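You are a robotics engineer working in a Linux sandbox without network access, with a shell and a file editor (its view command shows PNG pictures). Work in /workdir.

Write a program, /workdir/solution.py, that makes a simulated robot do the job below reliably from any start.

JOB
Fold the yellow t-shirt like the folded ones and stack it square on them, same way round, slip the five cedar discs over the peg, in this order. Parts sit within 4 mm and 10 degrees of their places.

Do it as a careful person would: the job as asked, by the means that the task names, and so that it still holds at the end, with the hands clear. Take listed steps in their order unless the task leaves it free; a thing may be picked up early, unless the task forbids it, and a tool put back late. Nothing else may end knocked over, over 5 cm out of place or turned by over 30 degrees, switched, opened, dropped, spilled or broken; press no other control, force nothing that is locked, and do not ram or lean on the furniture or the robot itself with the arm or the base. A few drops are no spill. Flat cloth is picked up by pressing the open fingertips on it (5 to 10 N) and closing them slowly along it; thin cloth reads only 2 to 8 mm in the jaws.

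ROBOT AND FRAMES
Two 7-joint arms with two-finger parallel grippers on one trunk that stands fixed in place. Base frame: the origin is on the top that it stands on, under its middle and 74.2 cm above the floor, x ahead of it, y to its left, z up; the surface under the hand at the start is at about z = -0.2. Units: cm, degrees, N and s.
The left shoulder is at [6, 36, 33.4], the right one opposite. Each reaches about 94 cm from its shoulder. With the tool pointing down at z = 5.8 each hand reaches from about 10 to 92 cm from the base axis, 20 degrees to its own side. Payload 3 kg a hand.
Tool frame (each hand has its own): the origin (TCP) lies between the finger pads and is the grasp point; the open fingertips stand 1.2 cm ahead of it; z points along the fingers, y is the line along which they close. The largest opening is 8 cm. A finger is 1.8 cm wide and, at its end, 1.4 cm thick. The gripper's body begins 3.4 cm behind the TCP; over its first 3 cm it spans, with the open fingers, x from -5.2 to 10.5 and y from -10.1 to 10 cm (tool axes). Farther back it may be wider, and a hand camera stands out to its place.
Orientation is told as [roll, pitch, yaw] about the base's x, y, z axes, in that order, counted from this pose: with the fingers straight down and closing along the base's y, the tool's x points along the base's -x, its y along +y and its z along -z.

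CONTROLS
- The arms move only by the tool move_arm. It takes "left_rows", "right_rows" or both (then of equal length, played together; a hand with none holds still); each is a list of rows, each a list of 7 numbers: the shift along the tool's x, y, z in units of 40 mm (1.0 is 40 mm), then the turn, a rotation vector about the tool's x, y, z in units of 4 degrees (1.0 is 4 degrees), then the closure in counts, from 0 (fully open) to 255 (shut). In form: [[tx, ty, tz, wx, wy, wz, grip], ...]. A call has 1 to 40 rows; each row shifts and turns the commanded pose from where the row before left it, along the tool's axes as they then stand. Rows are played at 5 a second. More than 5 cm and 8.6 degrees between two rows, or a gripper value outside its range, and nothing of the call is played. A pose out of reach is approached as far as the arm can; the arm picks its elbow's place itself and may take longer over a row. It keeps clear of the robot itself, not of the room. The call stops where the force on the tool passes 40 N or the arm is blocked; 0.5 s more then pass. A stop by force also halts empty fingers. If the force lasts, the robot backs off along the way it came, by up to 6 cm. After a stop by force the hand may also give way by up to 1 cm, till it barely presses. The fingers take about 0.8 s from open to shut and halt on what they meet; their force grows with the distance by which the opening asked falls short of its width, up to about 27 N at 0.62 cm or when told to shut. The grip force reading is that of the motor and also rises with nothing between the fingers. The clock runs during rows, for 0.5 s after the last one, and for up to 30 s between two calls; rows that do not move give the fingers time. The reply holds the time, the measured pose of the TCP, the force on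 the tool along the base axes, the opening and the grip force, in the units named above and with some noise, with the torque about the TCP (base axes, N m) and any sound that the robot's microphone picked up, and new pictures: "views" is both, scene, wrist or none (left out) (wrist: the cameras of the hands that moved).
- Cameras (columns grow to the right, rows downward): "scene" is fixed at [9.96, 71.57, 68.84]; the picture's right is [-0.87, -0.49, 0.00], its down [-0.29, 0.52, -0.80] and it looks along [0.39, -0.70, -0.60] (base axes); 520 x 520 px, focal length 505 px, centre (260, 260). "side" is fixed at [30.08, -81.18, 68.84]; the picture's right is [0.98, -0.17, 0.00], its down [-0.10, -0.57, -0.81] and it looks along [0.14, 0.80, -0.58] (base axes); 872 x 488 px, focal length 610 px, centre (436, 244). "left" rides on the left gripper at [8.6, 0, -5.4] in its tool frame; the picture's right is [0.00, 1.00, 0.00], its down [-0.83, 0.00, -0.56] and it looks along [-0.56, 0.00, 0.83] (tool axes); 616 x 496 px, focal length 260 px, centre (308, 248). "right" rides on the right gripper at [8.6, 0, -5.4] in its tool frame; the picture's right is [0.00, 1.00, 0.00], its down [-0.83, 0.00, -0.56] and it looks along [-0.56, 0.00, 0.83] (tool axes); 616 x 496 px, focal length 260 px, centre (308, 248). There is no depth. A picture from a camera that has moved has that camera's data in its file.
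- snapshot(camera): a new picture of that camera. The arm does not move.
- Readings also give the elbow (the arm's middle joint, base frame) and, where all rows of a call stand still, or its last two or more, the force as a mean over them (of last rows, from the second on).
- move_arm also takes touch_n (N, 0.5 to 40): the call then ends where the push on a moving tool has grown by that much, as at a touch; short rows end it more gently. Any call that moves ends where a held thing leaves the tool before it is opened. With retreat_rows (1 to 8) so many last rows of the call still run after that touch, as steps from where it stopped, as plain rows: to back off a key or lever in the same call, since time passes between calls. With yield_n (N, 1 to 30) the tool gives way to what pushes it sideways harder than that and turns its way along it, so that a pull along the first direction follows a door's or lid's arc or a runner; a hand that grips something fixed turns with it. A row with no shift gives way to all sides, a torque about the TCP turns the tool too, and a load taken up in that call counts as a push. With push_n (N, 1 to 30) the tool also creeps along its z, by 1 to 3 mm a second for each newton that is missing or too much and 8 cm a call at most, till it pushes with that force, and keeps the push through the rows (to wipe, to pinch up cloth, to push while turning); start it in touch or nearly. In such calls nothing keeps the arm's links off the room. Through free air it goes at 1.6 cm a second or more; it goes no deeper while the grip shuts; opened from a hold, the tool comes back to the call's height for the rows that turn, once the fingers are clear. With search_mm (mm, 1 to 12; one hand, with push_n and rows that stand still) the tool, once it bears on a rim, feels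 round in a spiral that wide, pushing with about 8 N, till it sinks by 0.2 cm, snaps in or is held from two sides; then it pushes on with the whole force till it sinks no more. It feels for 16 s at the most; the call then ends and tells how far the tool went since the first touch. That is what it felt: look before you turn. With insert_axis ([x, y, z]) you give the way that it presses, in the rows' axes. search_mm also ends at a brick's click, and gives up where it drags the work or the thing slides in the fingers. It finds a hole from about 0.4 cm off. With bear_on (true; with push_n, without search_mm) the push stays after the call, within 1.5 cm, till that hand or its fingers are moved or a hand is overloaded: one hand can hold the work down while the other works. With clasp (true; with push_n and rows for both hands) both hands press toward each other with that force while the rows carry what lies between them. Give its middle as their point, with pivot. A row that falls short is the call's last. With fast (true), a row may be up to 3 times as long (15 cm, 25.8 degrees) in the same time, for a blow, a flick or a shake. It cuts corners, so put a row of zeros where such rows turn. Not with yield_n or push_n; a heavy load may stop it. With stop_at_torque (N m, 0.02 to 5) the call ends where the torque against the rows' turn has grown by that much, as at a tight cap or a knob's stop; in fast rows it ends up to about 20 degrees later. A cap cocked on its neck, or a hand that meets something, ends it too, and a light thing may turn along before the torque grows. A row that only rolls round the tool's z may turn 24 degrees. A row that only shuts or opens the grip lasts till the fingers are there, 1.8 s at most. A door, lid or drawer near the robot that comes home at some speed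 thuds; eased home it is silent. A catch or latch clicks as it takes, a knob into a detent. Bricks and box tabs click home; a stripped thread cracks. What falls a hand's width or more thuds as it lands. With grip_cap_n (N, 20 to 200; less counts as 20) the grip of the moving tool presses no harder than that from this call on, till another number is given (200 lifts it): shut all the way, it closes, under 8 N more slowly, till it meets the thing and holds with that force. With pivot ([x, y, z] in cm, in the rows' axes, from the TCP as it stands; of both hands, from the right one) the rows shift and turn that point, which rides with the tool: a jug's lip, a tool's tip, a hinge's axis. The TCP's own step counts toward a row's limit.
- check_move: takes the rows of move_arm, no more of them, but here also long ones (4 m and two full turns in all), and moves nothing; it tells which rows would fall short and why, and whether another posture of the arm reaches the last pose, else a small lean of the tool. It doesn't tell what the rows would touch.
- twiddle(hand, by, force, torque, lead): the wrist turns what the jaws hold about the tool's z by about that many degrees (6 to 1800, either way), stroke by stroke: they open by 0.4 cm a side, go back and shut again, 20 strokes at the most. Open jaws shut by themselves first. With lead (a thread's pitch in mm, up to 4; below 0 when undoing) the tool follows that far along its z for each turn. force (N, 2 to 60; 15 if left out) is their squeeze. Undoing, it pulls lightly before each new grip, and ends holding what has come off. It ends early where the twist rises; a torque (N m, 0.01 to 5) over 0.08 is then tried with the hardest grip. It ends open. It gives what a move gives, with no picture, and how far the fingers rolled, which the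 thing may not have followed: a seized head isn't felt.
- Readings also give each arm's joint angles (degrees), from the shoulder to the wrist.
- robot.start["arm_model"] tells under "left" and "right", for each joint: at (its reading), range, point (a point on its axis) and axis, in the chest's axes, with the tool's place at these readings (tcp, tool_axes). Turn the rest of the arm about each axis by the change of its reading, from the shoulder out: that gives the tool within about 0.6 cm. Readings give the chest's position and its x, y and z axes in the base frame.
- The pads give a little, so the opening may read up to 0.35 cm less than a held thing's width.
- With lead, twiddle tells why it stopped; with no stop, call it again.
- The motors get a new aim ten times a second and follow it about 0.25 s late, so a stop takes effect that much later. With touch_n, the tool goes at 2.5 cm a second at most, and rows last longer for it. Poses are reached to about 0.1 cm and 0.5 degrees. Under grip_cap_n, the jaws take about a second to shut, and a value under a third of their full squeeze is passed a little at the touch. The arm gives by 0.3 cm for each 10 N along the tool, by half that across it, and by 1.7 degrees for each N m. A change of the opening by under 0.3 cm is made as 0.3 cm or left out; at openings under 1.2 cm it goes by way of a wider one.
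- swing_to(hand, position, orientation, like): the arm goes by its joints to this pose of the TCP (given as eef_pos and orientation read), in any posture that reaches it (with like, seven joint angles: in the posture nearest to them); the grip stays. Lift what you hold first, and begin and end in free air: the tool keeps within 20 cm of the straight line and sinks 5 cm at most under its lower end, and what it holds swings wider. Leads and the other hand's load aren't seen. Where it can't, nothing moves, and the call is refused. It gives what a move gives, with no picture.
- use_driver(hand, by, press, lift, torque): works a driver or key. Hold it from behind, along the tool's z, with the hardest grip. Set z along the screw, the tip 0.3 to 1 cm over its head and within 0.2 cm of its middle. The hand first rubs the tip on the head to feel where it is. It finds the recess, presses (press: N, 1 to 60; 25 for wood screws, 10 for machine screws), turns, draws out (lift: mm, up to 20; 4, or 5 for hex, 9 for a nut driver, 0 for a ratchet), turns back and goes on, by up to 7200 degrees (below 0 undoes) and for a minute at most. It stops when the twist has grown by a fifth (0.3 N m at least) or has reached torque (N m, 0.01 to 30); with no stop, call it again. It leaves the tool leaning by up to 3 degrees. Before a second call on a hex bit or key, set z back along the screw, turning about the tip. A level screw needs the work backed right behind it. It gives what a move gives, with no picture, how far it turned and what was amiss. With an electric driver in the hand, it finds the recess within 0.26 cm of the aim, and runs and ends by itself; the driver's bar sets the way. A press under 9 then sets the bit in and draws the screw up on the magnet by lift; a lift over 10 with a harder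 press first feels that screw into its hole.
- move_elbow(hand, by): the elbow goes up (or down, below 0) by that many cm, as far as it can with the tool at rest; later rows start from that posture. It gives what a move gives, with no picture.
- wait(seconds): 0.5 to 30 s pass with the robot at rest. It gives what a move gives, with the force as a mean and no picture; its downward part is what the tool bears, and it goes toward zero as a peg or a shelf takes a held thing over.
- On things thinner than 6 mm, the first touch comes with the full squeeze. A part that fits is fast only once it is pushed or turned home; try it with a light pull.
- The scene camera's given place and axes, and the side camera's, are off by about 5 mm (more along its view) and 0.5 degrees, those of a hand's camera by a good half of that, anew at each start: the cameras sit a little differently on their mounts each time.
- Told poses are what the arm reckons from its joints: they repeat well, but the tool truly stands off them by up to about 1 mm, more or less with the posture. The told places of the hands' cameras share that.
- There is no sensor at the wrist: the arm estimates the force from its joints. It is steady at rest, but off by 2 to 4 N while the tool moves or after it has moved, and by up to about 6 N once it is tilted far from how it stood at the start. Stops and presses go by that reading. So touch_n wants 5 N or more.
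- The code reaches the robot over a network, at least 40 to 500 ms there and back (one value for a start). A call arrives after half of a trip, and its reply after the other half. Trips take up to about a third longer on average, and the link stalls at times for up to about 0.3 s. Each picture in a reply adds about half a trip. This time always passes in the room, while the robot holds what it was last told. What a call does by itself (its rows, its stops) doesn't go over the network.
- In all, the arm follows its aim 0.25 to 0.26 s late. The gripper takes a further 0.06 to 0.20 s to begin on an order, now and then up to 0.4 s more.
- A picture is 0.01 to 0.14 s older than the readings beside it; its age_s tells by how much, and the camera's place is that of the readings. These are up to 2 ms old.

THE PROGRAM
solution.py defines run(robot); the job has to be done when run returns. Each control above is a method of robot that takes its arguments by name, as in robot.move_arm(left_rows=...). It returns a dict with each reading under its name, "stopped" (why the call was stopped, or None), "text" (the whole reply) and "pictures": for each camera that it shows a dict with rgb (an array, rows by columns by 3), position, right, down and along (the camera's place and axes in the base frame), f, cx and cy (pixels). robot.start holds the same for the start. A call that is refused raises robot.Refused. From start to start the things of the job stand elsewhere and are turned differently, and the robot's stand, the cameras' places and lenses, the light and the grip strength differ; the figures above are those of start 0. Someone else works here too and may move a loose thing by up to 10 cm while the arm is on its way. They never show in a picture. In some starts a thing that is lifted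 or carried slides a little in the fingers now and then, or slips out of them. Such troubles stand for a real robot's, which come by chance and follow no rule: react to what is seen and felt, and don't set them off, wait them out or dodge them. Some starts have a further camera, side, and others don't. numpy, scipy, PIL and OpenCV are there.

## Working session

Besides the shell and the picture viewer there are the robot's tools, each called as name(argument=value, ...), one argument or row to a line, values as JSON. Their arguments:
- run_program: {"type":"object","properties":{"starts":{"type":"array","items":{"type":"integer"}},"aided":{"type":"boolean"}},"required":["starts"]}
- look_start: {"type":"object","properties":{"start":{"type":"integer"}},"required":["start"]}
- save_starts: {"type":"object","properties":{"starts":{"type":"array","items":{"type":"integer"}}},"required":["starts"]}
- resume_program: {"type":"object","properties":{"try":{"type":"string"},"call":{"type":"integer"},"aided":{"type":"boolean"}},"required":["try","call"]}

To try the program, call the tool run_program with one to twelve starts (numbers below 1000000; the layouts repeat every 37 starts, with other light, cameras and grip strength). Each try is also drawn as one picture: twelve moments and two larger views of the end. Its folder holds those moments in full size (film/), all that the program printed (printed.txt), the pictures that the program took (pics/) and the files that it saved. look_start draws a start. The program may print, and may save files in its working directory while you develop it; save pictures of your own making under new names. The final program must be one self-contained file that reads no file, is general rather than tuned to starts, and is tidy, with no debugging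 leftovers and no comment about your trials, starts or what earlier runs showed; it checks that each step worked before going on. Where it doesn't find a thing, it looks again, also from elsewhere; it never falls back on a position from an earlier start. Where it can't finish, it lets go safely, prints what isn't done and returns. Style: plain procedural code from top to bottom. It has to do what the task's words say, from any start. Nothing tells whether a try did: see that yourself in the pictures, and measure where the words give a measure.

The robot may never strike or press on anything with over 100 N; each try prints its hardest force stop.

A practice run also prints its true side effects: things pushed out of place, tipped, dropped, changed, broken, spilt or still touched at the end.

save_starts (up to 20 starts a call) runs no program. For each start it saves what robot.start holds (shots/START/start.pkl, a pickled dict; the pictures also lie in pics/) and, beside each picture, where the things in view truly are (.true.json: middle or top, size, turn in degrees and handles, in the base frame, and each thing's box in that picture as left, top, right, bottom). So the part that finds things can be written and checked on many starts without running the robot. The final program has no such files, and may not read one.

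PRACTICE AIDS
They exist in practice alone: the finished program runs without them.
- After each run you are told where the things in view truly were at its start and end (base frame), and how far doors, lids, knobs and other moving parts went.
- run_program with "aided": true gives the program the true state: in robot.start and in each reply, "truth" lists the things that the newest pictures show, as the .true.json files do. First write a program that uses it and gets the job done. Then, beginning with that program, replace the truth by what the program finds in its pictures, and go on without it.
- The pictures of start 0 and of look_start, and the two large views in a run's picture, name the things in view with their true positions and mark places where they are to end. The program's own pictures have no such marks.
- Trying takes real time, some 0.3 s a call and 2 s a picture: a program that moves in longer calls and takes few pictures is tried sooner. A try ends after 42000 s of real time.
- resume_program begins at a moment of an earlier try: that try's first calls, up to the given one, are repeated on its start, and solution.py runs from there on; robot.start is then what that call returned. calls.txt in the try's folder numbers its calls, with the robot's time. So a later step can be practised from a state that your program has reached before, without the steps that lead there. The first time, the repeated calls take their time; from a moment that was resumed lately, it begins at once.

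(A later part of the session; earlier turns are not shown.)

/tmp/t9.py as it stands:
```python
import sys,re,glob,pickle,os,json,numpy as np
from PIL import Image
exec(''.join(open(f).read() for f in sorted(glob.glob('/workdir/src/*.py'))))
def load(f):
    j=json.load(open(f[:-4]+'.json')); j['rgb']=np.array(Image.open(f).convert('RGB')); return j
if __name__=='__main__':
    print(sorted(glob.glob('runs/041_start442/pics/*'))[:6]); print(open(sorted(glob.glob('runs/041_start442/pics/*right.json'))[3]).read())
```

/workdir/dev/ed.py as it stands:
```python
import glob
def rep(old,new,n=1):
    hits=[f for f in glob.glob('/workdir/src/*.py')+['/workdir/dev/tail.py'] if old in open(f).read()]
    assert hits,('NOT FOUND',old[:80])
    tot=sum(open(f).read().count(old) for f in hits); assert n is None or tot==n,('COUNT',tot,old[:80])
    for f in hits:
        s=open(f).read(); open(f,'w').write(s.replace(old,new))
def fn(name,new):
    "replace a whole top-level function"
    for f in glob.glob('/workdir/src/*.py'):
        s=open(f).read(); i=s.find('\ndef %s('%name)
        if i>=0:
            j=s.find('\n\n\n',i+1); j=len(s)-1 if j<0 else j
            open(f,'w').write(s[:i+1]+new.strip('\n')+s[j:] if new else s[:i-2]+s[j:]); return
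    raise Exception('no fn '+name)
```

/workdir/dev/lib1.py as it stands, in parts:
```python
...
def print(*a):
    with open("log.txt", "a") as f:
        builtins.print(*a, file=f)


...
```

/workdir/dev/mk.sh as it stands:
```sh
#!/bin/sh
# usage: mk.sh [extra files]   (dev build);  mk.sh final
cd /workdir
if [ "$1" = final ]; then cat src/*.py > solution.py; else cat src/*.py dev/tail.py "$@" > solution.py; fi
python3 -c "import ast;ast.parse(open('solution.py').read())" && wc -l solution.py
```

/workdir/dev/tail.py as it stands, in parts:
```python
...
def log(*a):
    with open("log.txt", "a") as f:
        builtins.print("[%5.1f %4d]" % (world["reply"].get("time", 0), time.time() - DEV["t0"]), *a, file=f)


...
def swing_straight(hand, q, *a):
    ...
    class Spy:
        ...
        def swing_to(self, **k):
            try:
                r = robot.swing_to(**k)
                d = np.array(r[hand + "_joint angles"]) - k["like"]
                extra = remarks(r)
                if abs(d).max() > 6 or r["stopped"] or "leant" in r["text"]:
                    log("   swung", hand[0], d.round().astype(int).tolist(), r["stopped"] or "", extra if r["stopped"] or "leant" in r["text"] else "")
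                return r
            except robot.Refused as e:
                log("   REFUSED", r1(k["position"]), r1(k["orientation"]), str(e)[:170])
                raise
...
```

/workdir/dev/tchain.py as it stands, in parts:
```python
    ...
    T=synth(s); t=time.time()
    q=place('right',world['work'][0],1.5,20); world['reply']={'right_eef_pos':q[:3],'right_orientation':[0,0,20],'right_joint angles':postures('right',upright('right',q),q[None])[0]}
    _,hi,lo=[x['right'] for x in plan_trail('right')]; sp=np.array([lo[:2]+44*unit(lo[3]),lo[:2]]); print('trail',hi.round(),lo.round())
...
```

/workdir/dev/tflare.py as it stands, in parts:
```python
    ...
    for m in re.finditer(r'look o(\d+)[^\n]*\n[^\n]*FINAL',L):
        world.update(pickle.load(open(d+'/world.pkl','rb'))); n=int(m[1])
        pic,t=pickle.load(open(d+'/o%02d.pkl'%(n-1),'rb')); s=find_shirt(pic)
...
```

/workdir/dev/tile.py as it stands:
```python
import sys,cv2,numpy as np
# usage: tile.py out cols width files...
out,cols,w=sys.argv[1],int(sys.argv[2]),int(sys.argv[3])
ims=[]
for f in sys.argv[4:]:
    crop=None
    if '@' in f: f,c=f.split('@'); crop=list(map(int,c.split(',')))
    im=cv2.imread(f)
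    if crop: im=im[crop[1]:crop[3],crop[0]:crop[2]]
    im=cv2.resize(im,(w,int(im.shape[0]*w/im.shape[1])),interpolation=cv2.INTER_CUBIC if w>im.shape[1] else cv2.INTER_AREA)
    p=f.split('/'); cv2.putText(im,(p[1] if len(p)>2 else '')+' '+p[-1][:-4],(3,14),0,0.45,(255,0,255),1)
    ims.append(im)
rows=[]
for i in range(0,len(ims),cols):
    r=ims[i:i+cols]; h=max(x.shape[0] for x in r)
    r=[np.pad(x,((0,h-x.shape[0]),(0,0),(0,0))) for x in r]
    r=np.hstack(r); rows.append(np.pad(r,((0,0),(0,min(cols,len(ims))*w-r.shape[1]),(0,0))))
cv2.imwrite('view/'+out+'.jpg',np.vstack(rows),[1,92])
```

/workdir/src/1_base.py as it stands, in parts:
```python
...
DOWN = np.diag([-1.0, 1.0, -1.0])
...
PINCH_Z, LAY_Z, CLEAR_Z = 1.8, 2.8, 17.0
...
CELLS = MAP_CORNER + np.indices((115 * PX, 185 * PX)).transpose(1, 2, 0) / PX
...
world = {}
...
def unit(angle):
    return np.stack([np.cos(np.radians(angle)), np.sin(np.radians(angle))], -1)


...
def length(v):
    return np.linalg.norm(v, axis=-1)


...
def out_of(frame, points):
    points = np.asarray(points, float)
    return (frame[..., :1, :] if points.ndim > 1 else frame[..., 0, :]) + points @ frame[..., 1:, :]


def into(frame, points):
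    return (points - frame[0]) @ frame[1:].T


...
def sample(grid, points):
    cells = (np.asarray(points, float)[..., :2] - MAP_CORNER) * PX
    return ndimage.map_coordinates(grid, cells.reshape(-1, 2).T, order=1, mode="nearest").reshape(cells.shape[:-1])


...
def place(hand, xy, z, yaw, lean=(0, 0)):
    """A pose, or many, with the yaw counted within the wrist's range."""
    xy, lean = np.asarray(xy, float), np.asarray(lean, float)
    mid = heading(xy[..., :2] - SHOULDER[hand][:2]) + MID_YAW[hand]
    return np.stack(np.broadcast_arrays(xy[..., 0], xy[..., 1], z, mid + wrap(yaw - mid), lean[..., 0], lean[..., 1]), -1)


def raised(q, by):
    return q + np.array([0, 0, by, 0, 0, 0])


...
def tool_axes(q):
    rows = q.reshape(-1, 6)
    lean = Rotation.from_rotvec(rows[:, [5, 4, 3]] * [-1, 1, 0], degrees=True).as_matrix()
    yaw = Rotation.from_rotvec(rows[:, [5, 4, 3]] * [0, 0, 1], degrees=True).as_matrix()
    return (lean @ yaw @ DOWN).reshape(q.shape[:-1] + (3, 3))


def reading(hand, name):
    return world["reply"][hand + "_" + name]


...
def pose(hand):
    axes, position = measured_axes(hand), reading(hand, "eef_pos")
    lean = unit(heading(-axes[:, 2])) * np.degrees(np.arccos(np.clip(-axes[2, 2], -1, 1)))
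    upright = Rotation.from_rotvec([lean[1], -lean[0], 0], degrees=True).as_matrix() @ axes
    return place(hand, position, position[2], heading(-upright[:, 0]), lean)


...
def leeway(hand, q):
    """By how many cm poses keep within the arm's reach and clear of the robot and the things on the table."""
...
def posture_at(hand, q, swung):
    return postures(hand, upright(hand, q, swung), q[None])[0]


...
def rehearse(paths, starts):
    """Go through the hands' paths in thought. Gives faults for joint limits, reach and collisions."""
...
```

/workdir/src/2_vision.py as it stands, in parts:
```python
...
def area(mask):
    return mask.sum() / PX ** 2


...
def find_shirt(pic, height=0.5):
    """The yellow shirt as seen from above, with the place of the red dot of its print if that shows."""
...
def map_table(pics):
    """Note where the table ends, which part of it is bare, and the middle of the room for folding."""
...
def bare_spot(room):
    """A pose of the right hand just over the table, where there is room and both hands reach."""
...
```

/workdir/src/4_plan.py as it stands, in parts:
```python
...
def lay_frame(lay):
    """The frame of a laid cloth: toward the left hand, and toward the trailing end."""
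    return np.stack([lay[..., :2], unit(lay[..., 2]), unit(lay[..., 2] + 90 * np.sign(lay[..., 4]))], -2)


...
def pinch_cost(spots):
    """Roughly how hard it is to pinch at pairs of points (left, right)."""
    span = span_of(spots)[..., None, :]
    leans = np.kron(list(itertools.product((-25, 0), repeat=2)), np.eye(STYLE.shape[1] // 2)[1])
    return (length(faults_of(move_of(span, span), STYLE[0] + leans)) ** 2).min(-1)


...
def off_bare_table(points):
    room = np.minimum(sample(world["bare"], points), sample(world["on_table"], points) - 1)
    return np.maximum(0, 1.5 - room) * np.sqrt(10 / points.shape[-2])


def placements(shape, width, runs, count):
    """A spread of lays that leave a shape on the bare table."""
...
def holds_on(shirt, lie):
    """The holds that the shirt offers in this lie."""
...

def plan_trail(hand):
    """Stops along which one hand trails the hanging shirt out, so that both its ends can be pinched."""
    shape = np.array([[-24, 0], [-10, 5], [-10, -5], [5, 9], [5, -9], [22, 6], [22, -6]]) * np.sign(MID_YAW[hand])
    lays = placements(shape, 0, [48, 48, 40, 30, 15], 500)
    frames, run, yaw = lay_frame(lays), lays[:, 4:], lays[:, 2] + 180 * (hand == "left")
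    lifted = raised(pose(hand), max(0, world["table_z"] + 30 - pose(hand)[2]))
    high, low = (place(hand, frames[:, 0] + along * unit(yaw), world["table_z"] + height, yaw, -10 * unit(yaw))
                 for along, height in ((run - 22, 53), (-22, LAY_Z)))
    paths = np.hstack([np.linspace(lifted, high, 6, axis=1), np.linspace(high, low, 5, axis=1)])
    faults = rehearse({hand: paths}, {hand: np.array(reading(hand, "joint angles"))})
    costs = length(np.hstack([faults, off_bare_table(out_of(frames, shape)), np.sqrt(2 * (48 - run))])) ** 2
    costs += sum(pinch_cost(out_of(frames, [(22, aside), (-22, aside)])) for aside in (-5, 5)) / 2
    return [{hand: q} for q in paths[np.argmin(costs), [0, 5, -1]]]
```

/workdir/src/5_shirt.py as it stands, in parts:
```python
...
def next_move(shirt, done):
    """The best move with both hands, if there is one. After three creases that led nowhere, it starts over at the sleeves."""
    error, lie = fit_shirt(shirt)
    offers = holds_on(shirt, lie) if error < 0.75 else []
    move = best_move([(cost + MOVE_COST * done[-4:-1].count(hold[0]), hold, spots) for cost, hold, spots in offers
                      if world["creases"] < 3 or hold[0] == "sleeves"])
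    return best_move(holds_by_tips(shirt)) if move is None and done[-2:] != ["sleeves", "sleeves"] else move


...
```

View /workdir/view/a468.jpg

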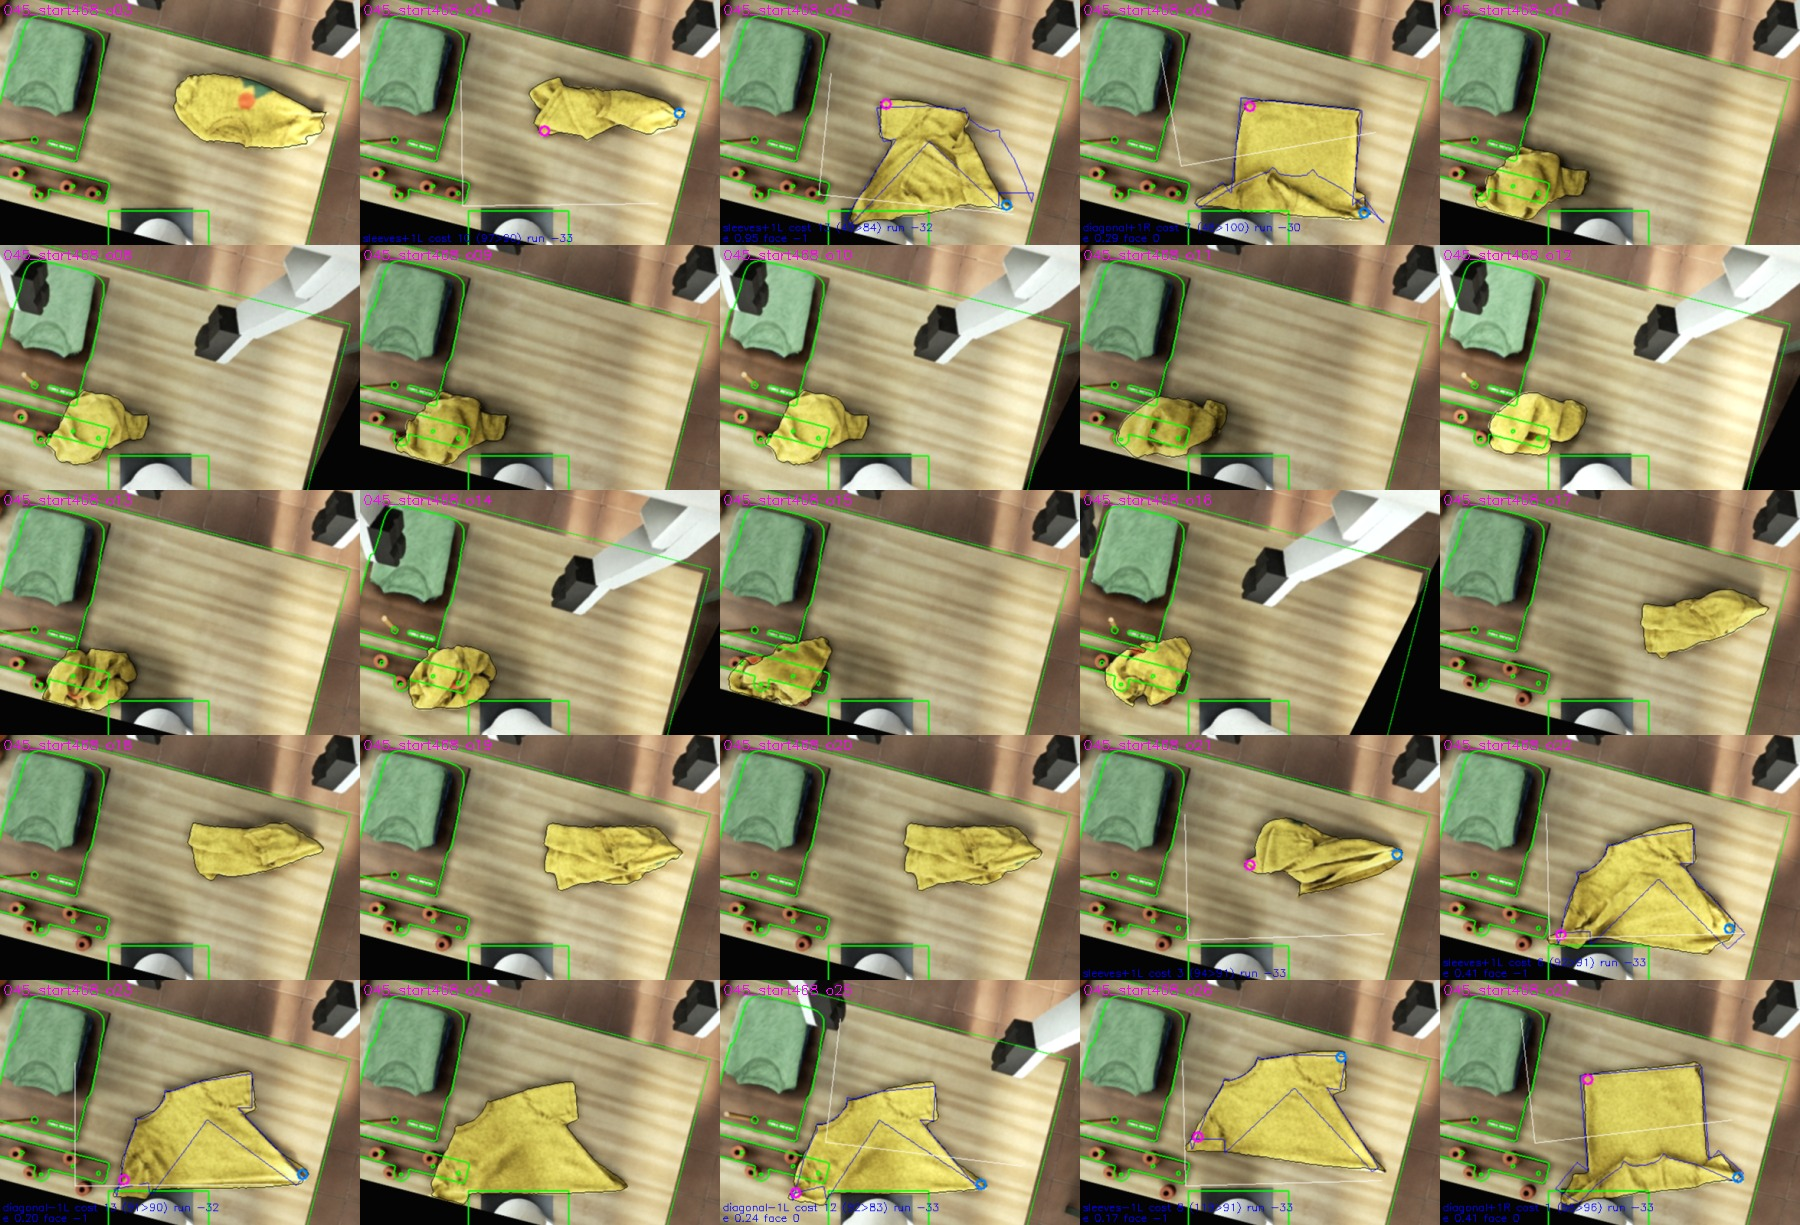

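```bash
cd /workdir; P=runs/045_start458; python3 dev/tile.py a458 5 360 $(for i in 03 04 05 06 07 08 09 10 11 12 13 14 15 16 17 18 19 20 21 22 23 24 25; do echo $P/o$i.png; done)
```

```text
(no output)
```

View /workdir/view/a458.jpg

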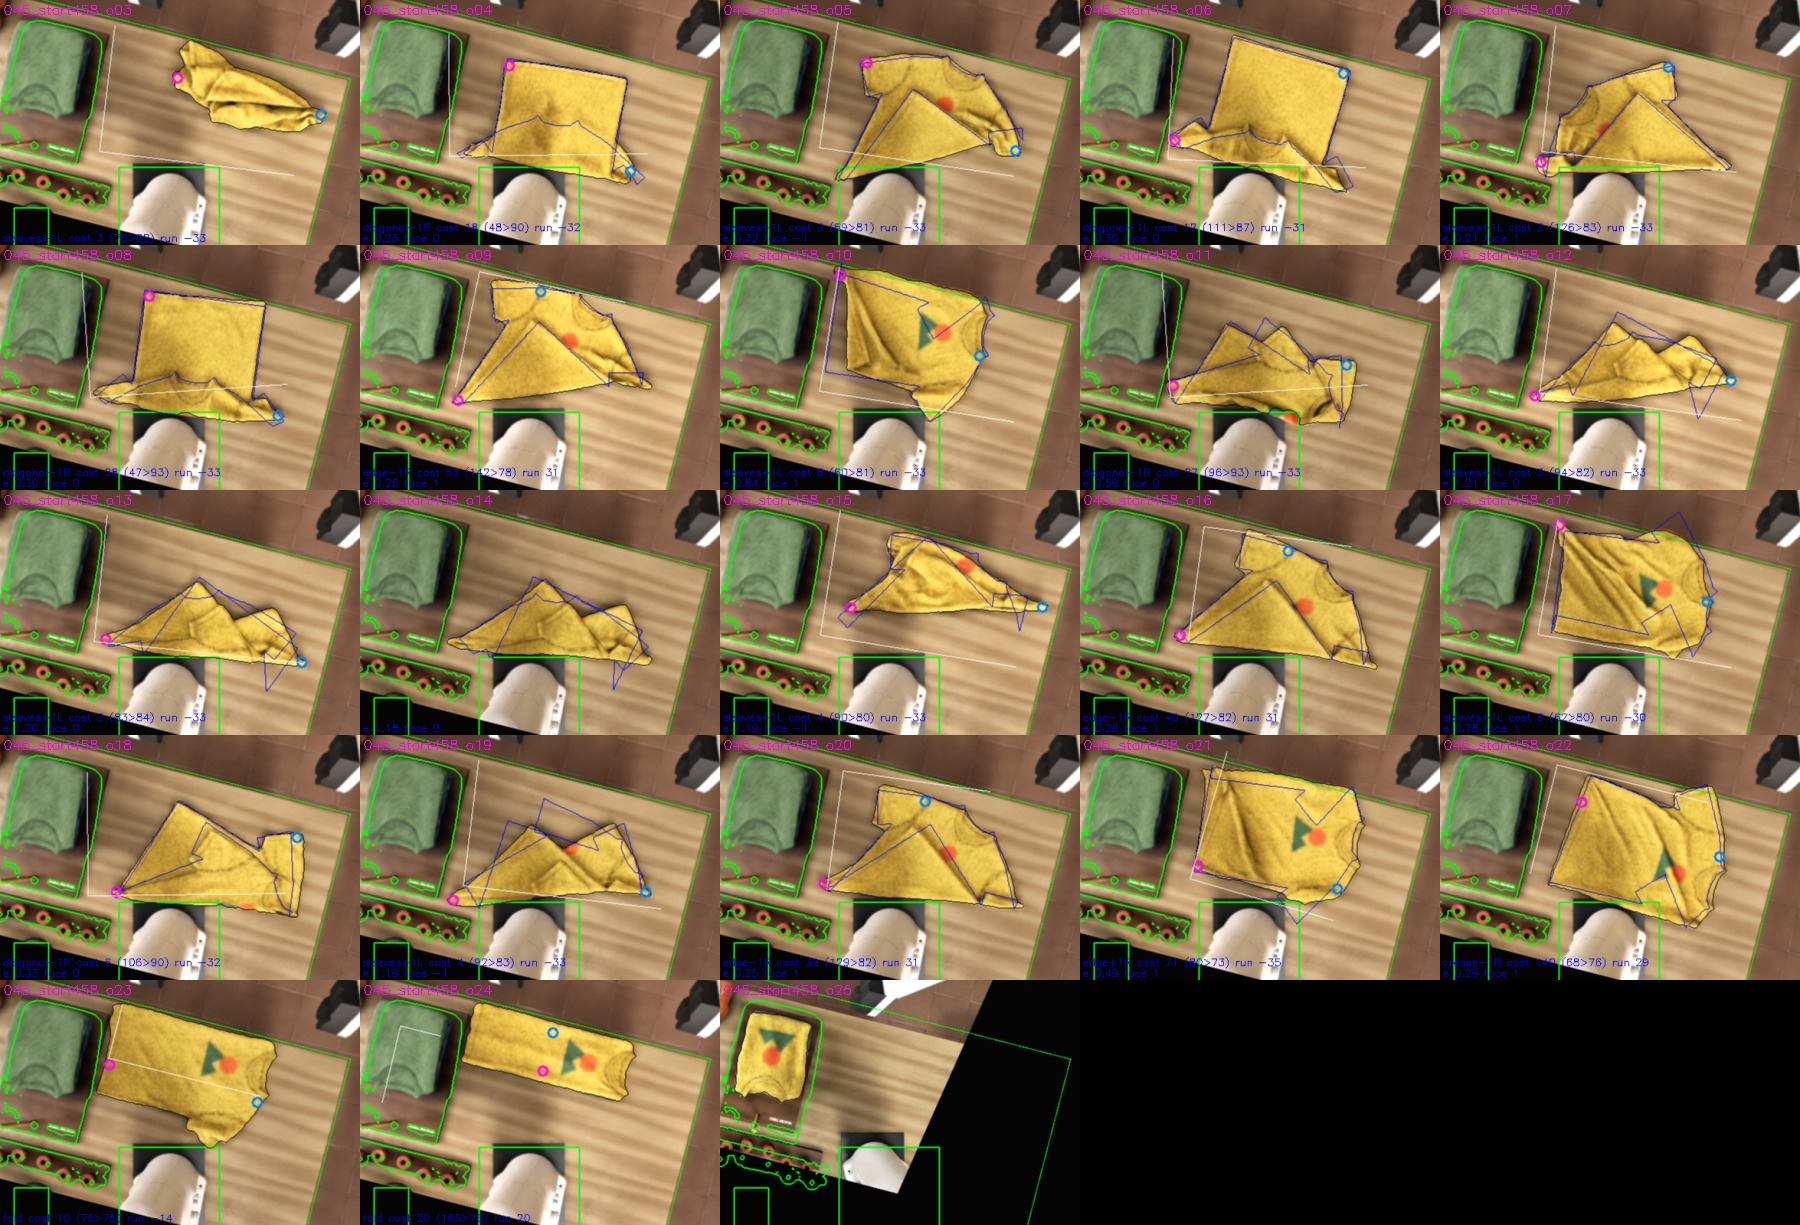

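```bash
cd /workdir; cat > /tmp/t32.py <<'EOF'
import glob,re,pickle
out=[]
for r in sorted(glob.glob('runs/0[34]*_start*')):
    try: L=open(r+'/log.txt').read().splitlines()
    except: continue
    for a,b in zip(L,L[1:]):
        m=re.search(r'look (o\d+)',a); n=re.search(r'fit ([\d.]+) face (-?\d)',b)
        if m and n and 0.75<=float(n[1])<0.95:
            try: s=pickle.load(open(f'{r}/{m[1]}.pkl','rb'))
            except Exception as e: continue
            s=s if 'dot' in s else s.get('shirt')
            out.append((s['dot'] is not None,float(n[1]),f'{r}/{m[1]}.png'))
import sys
print(len(out),sum(o[0] for o in out),file=sys.stderr)
print(' '.join(o[2] for o in sorted(out) if o[0]))
EOF
python3 dev/tile.py bord 5 360 $(python3 /tmp/t32.py)
cat > /tmp/e.py <<'EOF'
exec(open('dev/ed.py').read())
fn('plan_trail','''def plan_trail(hand):
    """Stops along which one hand trails the hanging shirt out, away from the pile, so that both its ends can be pinched."""
    shape = np.array([[-24, 0], [-10, 5], [-10, -5], [5, 9], [5, -9], [22, 6], [22, -6]])
    lays = placements(shape, 0, [48, 48, 40, 25, 8], 500)
    frames, run, yaw = lay_frame(lays), lays[:, 4:], lays[:, 2] + 180 * (hand == "left")
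    lifted = raised(pose(hand), max(0, world["table_z"] + 30 - pose(hand)[2]))
    high, low = (place(hand, frames[:, 0] + along * frames[:, 1], world["table_z"] + height, yaw, -10 * unit(yaw))
                 for along, height in ((14 + run / 4, 37 + run[:, 0] / 3), (14 - 0.75 * run, LAY_Z)))
    paths = np.hstack([np.linspace(lifted, high, 6, axis=1), np.linspace(high, low, 5, axis=1)])
    faults = rehearse({hand: paths}, {hand: np.array(reading(hand, "joint angles"))})
    costs = length(np.hstack([faults, off_bare_table(out_of(frames, shape)), np.sqrt(2 * (48 - run))])) ** 2
    costs += sum(pinch_cost(out_of(frames, [(22, aside), (-22, aside)])) for aside in (-5, 5)) / 2
    return [{hand: q} for q in paths[np.argmin(costs), [0, 5, -1]]]
''')
EOF
cp src/4_plan.py /tmp/4_plan_old.py; python3 /tmp/e.py
cat > /tmp/t33.py <<'EOF'
import sys; sys.path.insert(0,'/tmp')
from t9 import *
import t9
old=open('/tmp/4_plan_old.py').read(); old=old[old.index('def plan_trail'):].replace('def plan_trail','def old_trail'); exec(old,t9.__dict__)
for r in sys.argv[1:]:
    r=glob.glob('runs/04[125]_start'+r)[0]
    w=pickle.load(open(r+'/world.pkl','rb')); world.clear(); world.update(w)
    for hand,xy,yaw in (('left',out_of(w['work'],(10,20)),-90),('left',w['pile']['frame'][0],-90),('right',out_of(w['work'],(5,-10)),60)):
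        q=place(hand,xy,2 if hand=='right' else 30,yaw)
        world['reply']={hand+'_eef_pos':q[:3].tolist(),hand+'_orientation':Rotation.from_matrix(tool_axes(q)@DOWN).as_euler('xyz',degrees=True),hand+'_joint angles':posture_at(hand,q,0.0)}
        s=''
        for f in (t9.old_trail,plan_trail):
            a,b,c=[x[hand] for x in f(hand)]
            s+=f' | high {b[:3].round().astype(int)} low {c[:2].round().astype(int)} free {sample(w["free"],b[:2]):.0f} {sample(w["free"],c[:2]):.0f} lee {leeway(hand,b):.0f} {leeway(hand,c):.0f}'
        print(r[-3:],hand[0],s)
EOF
python3 /tmp/t33.py 468 458 463 421 460
```

```text
468 l  | high [ 25 -24  53] low [ 19 -10] free 3 1 lee 2 3 | high [ 16 -15  45] low [ 32 -34] free 3 15 lee 2 4
468 l  | high [ 25 -24  53] low [ 19 -10] free 3 1 lee 2 3 | high [ 35 -33  40] low [ 33 -41] free 16 18 lee 2 -1
468 r  | high [ 41 -31  53] low [ 40 -79] free 12 5 lee 14 15 | high [ 41 -31  53] low [ 40 -79] free 12 5 lee 14 15
458 l  | high [ 20 -31  53] low [ 13 -17] free 5 2 lee -5 1 | high [ 30 -35  39] low [ 28 -43] free 15 13 lee 2 -0
458 l  | high [ 20 -31  53] low [ 13 -17] free 5 2 lee -5 1 | high [ 30 -35  39] low [ 28 -43] free 15 13 lee 2 -0
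458 r  | high [ 40 -29  53] low [ 28 -75] free 11 5 lee 12 16 | high [ 40 -29  53] low [ 28 -75] free 11 5 lee 12 16
463 l  | high [ 37 -25  53] low [ 30 -12] free 17 3 lee 3 4 | high [13 -4 53] low [ 55 -27] free 8 21 lee -0 2
463 l  | high [ 37 -25  53] low [ 30 -12] free 17 3 lee 3 4 | high [13 -4 53] low [ 55 -27] free 8 21 lee -0 2
463 r  | high [44 -8 53] low [ 65 -51] free 12 6 lee 16 15 | high [44 -8 53] low [ 65 -51] free 12 6 lee 16 15
421 l  | high [ 50 -13  53] low [46  2] free 20 14 lee 4 7 | high [18 -7 53] low [ 64 -21] free -2 12 lee 4 -0
421 l  | high [ 50 -13  53] low [46  2] free 20 14 lee 4 7 | high [42 12 53] low [ 45 -36] free 4 17 lee 19 -1
421 r  | high [42  4 53] low [ 63 -39] free 10 6 lee 11 16 | high [42  4 53] low [ 63 -39] free 10 6 lee 11 16
460 l  | high [ 29 -31  53] low [ 28 -16] free 10 6 lee 0 2 | high [ 36 -30  39] low [ 38 -37] free 15 21 lee 6 2
460 l  | high [ 29 -31  53] low [ 28 -16] free 10 6 lee 0 2 | high [ 36 -30  39] low [ 38 -37] free 15 21 lee 6 2
460 r  | high [ 50 -21  53] low [ 51 -69] free 10 6 lee 17 16 | high [ 50 -21  53] low [ 51 -69] free 10 6 lee 17 16Traceback (most recent call last):
  File "/tmp/t32.py", line 11, in <module>
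    s=s if 'dot' in s else s.get('shirt')
                           ^^^^^
AttributeError: 'tuple' object has no attribute 'get'
Traceback (most recent call last):
  File "/workdir/dev/tile.py", line 18, in <module>
    cv2.imwrite('view/'+out+'.jpg',np.vstack(rows),[1,92])
                                   ~~~~~~~~~^^^^^^
ValueError: need at least one array to concatenate
```

View /workdir/view/bord.jpg

```text
The path /workdir/view/bord.jpg does not exist. Please provide a valid path.
```

```bash
cd /workdir; cat > /tmp/e.py <<'EOF'
exec(open('dev/ed.py').read())
rep('''[5, 9], [5, -9], [22, 6], [22, -6]])''','''[5, 9], [5, -9], [14, 7], [14, -7], [22, 6], [22, -6]])''')
EOF
python3 /tmp/e.py; python3 /tmp/t33.py 468 458 463 421 460 | cut -d'|' -f1,3; sed -i "s/s=s if 'dot' in s else s.get('shirt')/s=[x for x in s if isinstance(x,dict) and 'dot' in x][0]/" /tmp/t32.py; python3 dev/tile.py bord 5 360 $(python3 /tmp/t32.py)
```

```text
468 l  | high [ 16 -15  45] low [ 32 -34] free 3 15 lee 2 4
468 l  | high [ 35 -33  40] low [ 33 -41] free 16 18 lee 2 -1
468 r  | high [ 41 -31  53] low [ 40 -79] free 12 5 lee 14 15
458 l  | high [ 30 -35  39] low [ 28 -43] free 15 13 lee 2 -0
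458 l  | high [ 30 -35  39] low [ 28 -43] free 15 13 lee 2 -0
458 r  | high [ 40 -29  53] low [ 28 -75] free 11 5 lee 12 16
463 l  | high [13 -4 53] low [ 55 -27] free 8 21 lee -0 2
463 l  | high [13 -4 53] low [ 55 -27] free 8 21 lee -0 2
463 r  | high [44 -8 53] low [ 65 -51] free 12 6 lee 16 15
421 l  | high [18 -7 53] low [ 64 -21] free -2 12 lee 4 -0
421 l  | high [42 12 53] low [ 45 -36] free 4 17 lee 19 -1
421 r  | high [42  4 53] low [ 63 -39] free 10 6 lee 11 16
460 l  | high [ 36 -30  39] low [ 38 -37] free 15 21 lee 6 2
460 l  | high [ 36 -30  39] low [ 38 -37] free 15 21 lee 6 2
460 r  | high [ 50 -21  53] low [ 51 -69] free 10 6 lee 17 16Traceback (most recent call last):
  File "/tmp/t32.py", line 11, in <module>
    s=[x for x in s if isinstance(x,dict) and 'dot' in x][0]
      ~~~~~~~~~~~~~~~~~~~~~~~~~~~~~~~~~~~~~~~~~~~~~~~~~~~^^^
IndexError: list index out of range
Traceback (most recent call last):
  File "/workdir/dev/tile.py", line 18, in <module>
    cv2.imwrite('view/'+out+'.jpg',np.vstack(rows),[1,92])
                                   ~~~~~~~~~^^^^^^
ValueError: need at least one array to concatenate
```

View /workdir/view/bord.jpg

```text
The path /workdir/view/bord.jpg does not exist. Please provide a valid path.
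```

```bash
cd /workdir; grep -n "pkl" dev/tail.py; cat /tmp/t26.py | head -20
```

```text
109:    pickle.dump({k: v for k, v in world.items() if k not in ("robot", "reply")}, open("world.pkl", "wb"))
124:        pickle.dump((pic, t), open("o%02d.pkl" % DEV["n"], "wb"))
157:    pickle.dump(m, open("m%02d.pkl" % DEV["n"], "wb"))
198:    pic = pickle.load(open("o%02d.pkl" % DEV["n"], "rb"))[0]
exec(open('/workdir/dev/tchain.py').read().split("\nif __name__")[0])
for x in '040:431:7 041:421:33 040:424:7 041:421:19 041:441:6 042:452:17 041:431:6 042:454:6 041:14:11'.split():
    r,s,n=x.split(':'); d='/workdir/runs/%s_start%s'%(r,s)
    world.update(pickle.load(open(d+'/world.pkl','rb')),tried=[],creases=0,missed=0); world['lay_costs']={}
    sh=find_shirt(pickle.load(open(d+'/o%02d.pkl'%int(n),'rb'))[0]); e,lie=fit_shirt(sh)
    m=next_move(sh,['sleeves','diagonal','edge'])
    print(x,[bool(sleeve_on_top(sh,lie,k)) for k in (1,-1)],pickle.load(open(d+'/m%02d.pkl'%int(n),'rb'))['hold'],'->',m and (m['hold'],round(m['cost']),why(m)),flush=True)
```

```bash
cd /workdir; python3 - <<'EOF'
s=open('/tmp/t32.py').read()
s="import sys; sys.path.insert(0,'/tmp')\nfrom t9 import *\n"+s.replace("s=[x for x in s if isinstance(x,dict) and 'dot' in x][0]","world.update(pickle.load(open(r+'/world.pkl','rb'))); s=find_shirt(s[0])")
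open('/tmp/t32.py','w').write(s)
EOF
python3 dev/tile.py bord 5 360 $(python3 /tmp/t32.py)
```

```text
17 9
```

View /workdir/view/bord.jpg

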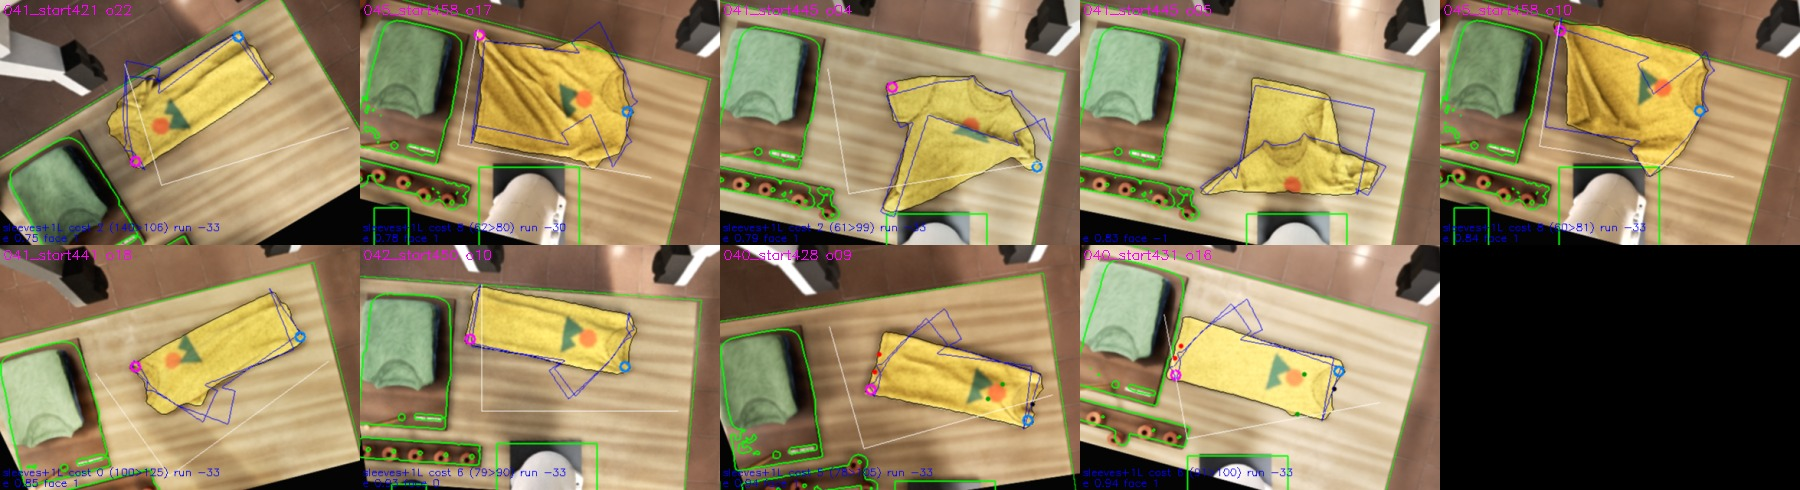

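```bash
cd /workdir; cat > /tmp/e.py <<'EOF'
exec(open('dev/ed.py').read())
rep('''    offers = holds_on(shirt, lie) if error < 0.75 else []
''','''    offers = holds_on(shirt, lie) if error < (0.75 if shirt["dot"] is None else 0.85) else []
''')
EOF
python3 /tmp/e.py
cat > /tmp/t34.py <<'EOF'
import sys; sys.path.insert(0,'/tmp')
from t9 import *
for r in sorted(glob.glob('runs/04[0125]_*')):
    w=pickle.load(open(r+'/world.pkl','rb'))
    fs=sorted(glob.glob(r+'/pics/*.png'))
    fr=[f for f in fs if f.endswith('right.png') and '000_' not in f][0]
    fl=[f for f in fs if f.endswith('left.png') and f<fr][-1]
    pics={'left':load(fl),'right':load(fr)}
    for p in pics.values():
        for k in ('position','right','down','along'): p[k]=np.array(p[k])
    world.clear(); world.update(table_z=0.0,obstacles={},pile=w['pile'],peg=w['peg'])
    map_table(pics); shirt=find_shirt(pics['right'])
    room=np.minimum(world["free"], -shirt["depth"]); s=''
    for i in range(4):
        q=bare_spot(room); s+=' %.0f/%.0f'%(sample(room,q[:2]),leeway('right',q)); room=np.where(length(CELLS - q[:2]) < 8, 0, room)
    y=into(w['pile']['frame'],CELLS)[...,1]
    print(r[-3:],'false %.0f'%area((world['obstacles']['low'][0]>0)&(y<-26)),s,end=' ; ')
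EOF
python3 /tmp/t34.py; dev/mk.sh
```

```text
407 false 0  13/10 13/14 13/14 14/20 ; 409 false 0  14/7 13/14 19/6 14/19 ; 413 false 0  14/4 14/5 10/12 10/8 ; 416 false 0  13/5 13/4 7/12 11/5 ; 420 false 0  13/4 14/10 13/10 10/17 ; 421 false 0  14/10 14/18 13/7 20/16 ; 424 false 0  13/8 13/8 14/14 13/11 ; 428 false 0  13/6 13/13 13/16 12/8 ; 431 false 0  13/5 13/12 20/5 13/12 ; 435 false 0  13/5 15/4 10/12 12/6 ; 436 false 0  13/7 13/7 14/8 15/8 ; 439 false 0  13/9 13/15 14/4 17/11 ; t14 false 0  12/4 9/4 6/5 9/4 ; t24 false 0  13/5 14/12 20/5 13/12 ; 421 false 0  14/10 14/17 13/7 20/16 ; 428 false 0  13/6 13/13 13/16 12/8 ; 431 false 0  13/5 13/12 20/5 13/12 ; 436 false 0  13/7 14/7 14/8 15/8 ; 441 false 0  13/10 13/13 14/9 14/20 ; 442 false 0  13/11 13/15 14/14 20/20 ; 443 false 0  14/12 14/14 13/5 11/12 ; 444 false 0  13/10 13/13 14/14 13/14 ; 445 false 0  13/5 13/10 15/5 13/14 ; 446 false 0  13/6 13/14 19/6 13/19 ; 421 false 0  14/10 14/17 13/7 20/16 ; 442 false 0  13/11 13/15 14/14 20/20 ; 447 false 0  14/4 14/6 11/12 9/9 ; 448 false 0  13/6 14/10 18/5 13/18 ; 449 false 0  13/6 14/9 15/11 18/15 ; 450 false 0  13/5 15/5 10/12 11/8 ; 451 false 0  13/5 14/12 12/5 12/13 ; 452 false 0  13/10 14/13 13/6 13/14 ; 453 false 0  13/5 13/4 7/12 11/6 ; 454 false 0  14/4 14/11 19/5 11/12 ; 455 false 0  13/10 13/13 14/15 18/20 ; 456 false 0  13/8 13/11 13/19 11/7 ; 457 false 0  13/10 13/12 13/6 14/20 ; 458 false 0  12/4 9/4 6/6 9/4 ; 459 false 0  13/5 13/10 13/15 10/4 ; 460 false 0  13/4 13/12 18/7 13/14 ; 461 false 0  14/5 12/5 8/12 10/5 ; 462 false 0  14/9 13/10 13/19 11/4 ; 463 false 0  14/13 14/16 13/9 13/18 ; 464 false 0  13/6 13/14 19/6 16/14 ; 465 false 0  14/6 13/14 13/17 12/9 ; 466 false 0  13/5 14/11 17/5 13/16 ; 467 false 0  13/9 13/16 13/6 16/14 ; 468 false 0  13/5 13/12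 20/5 13/12 ; 1851 solution.py
```

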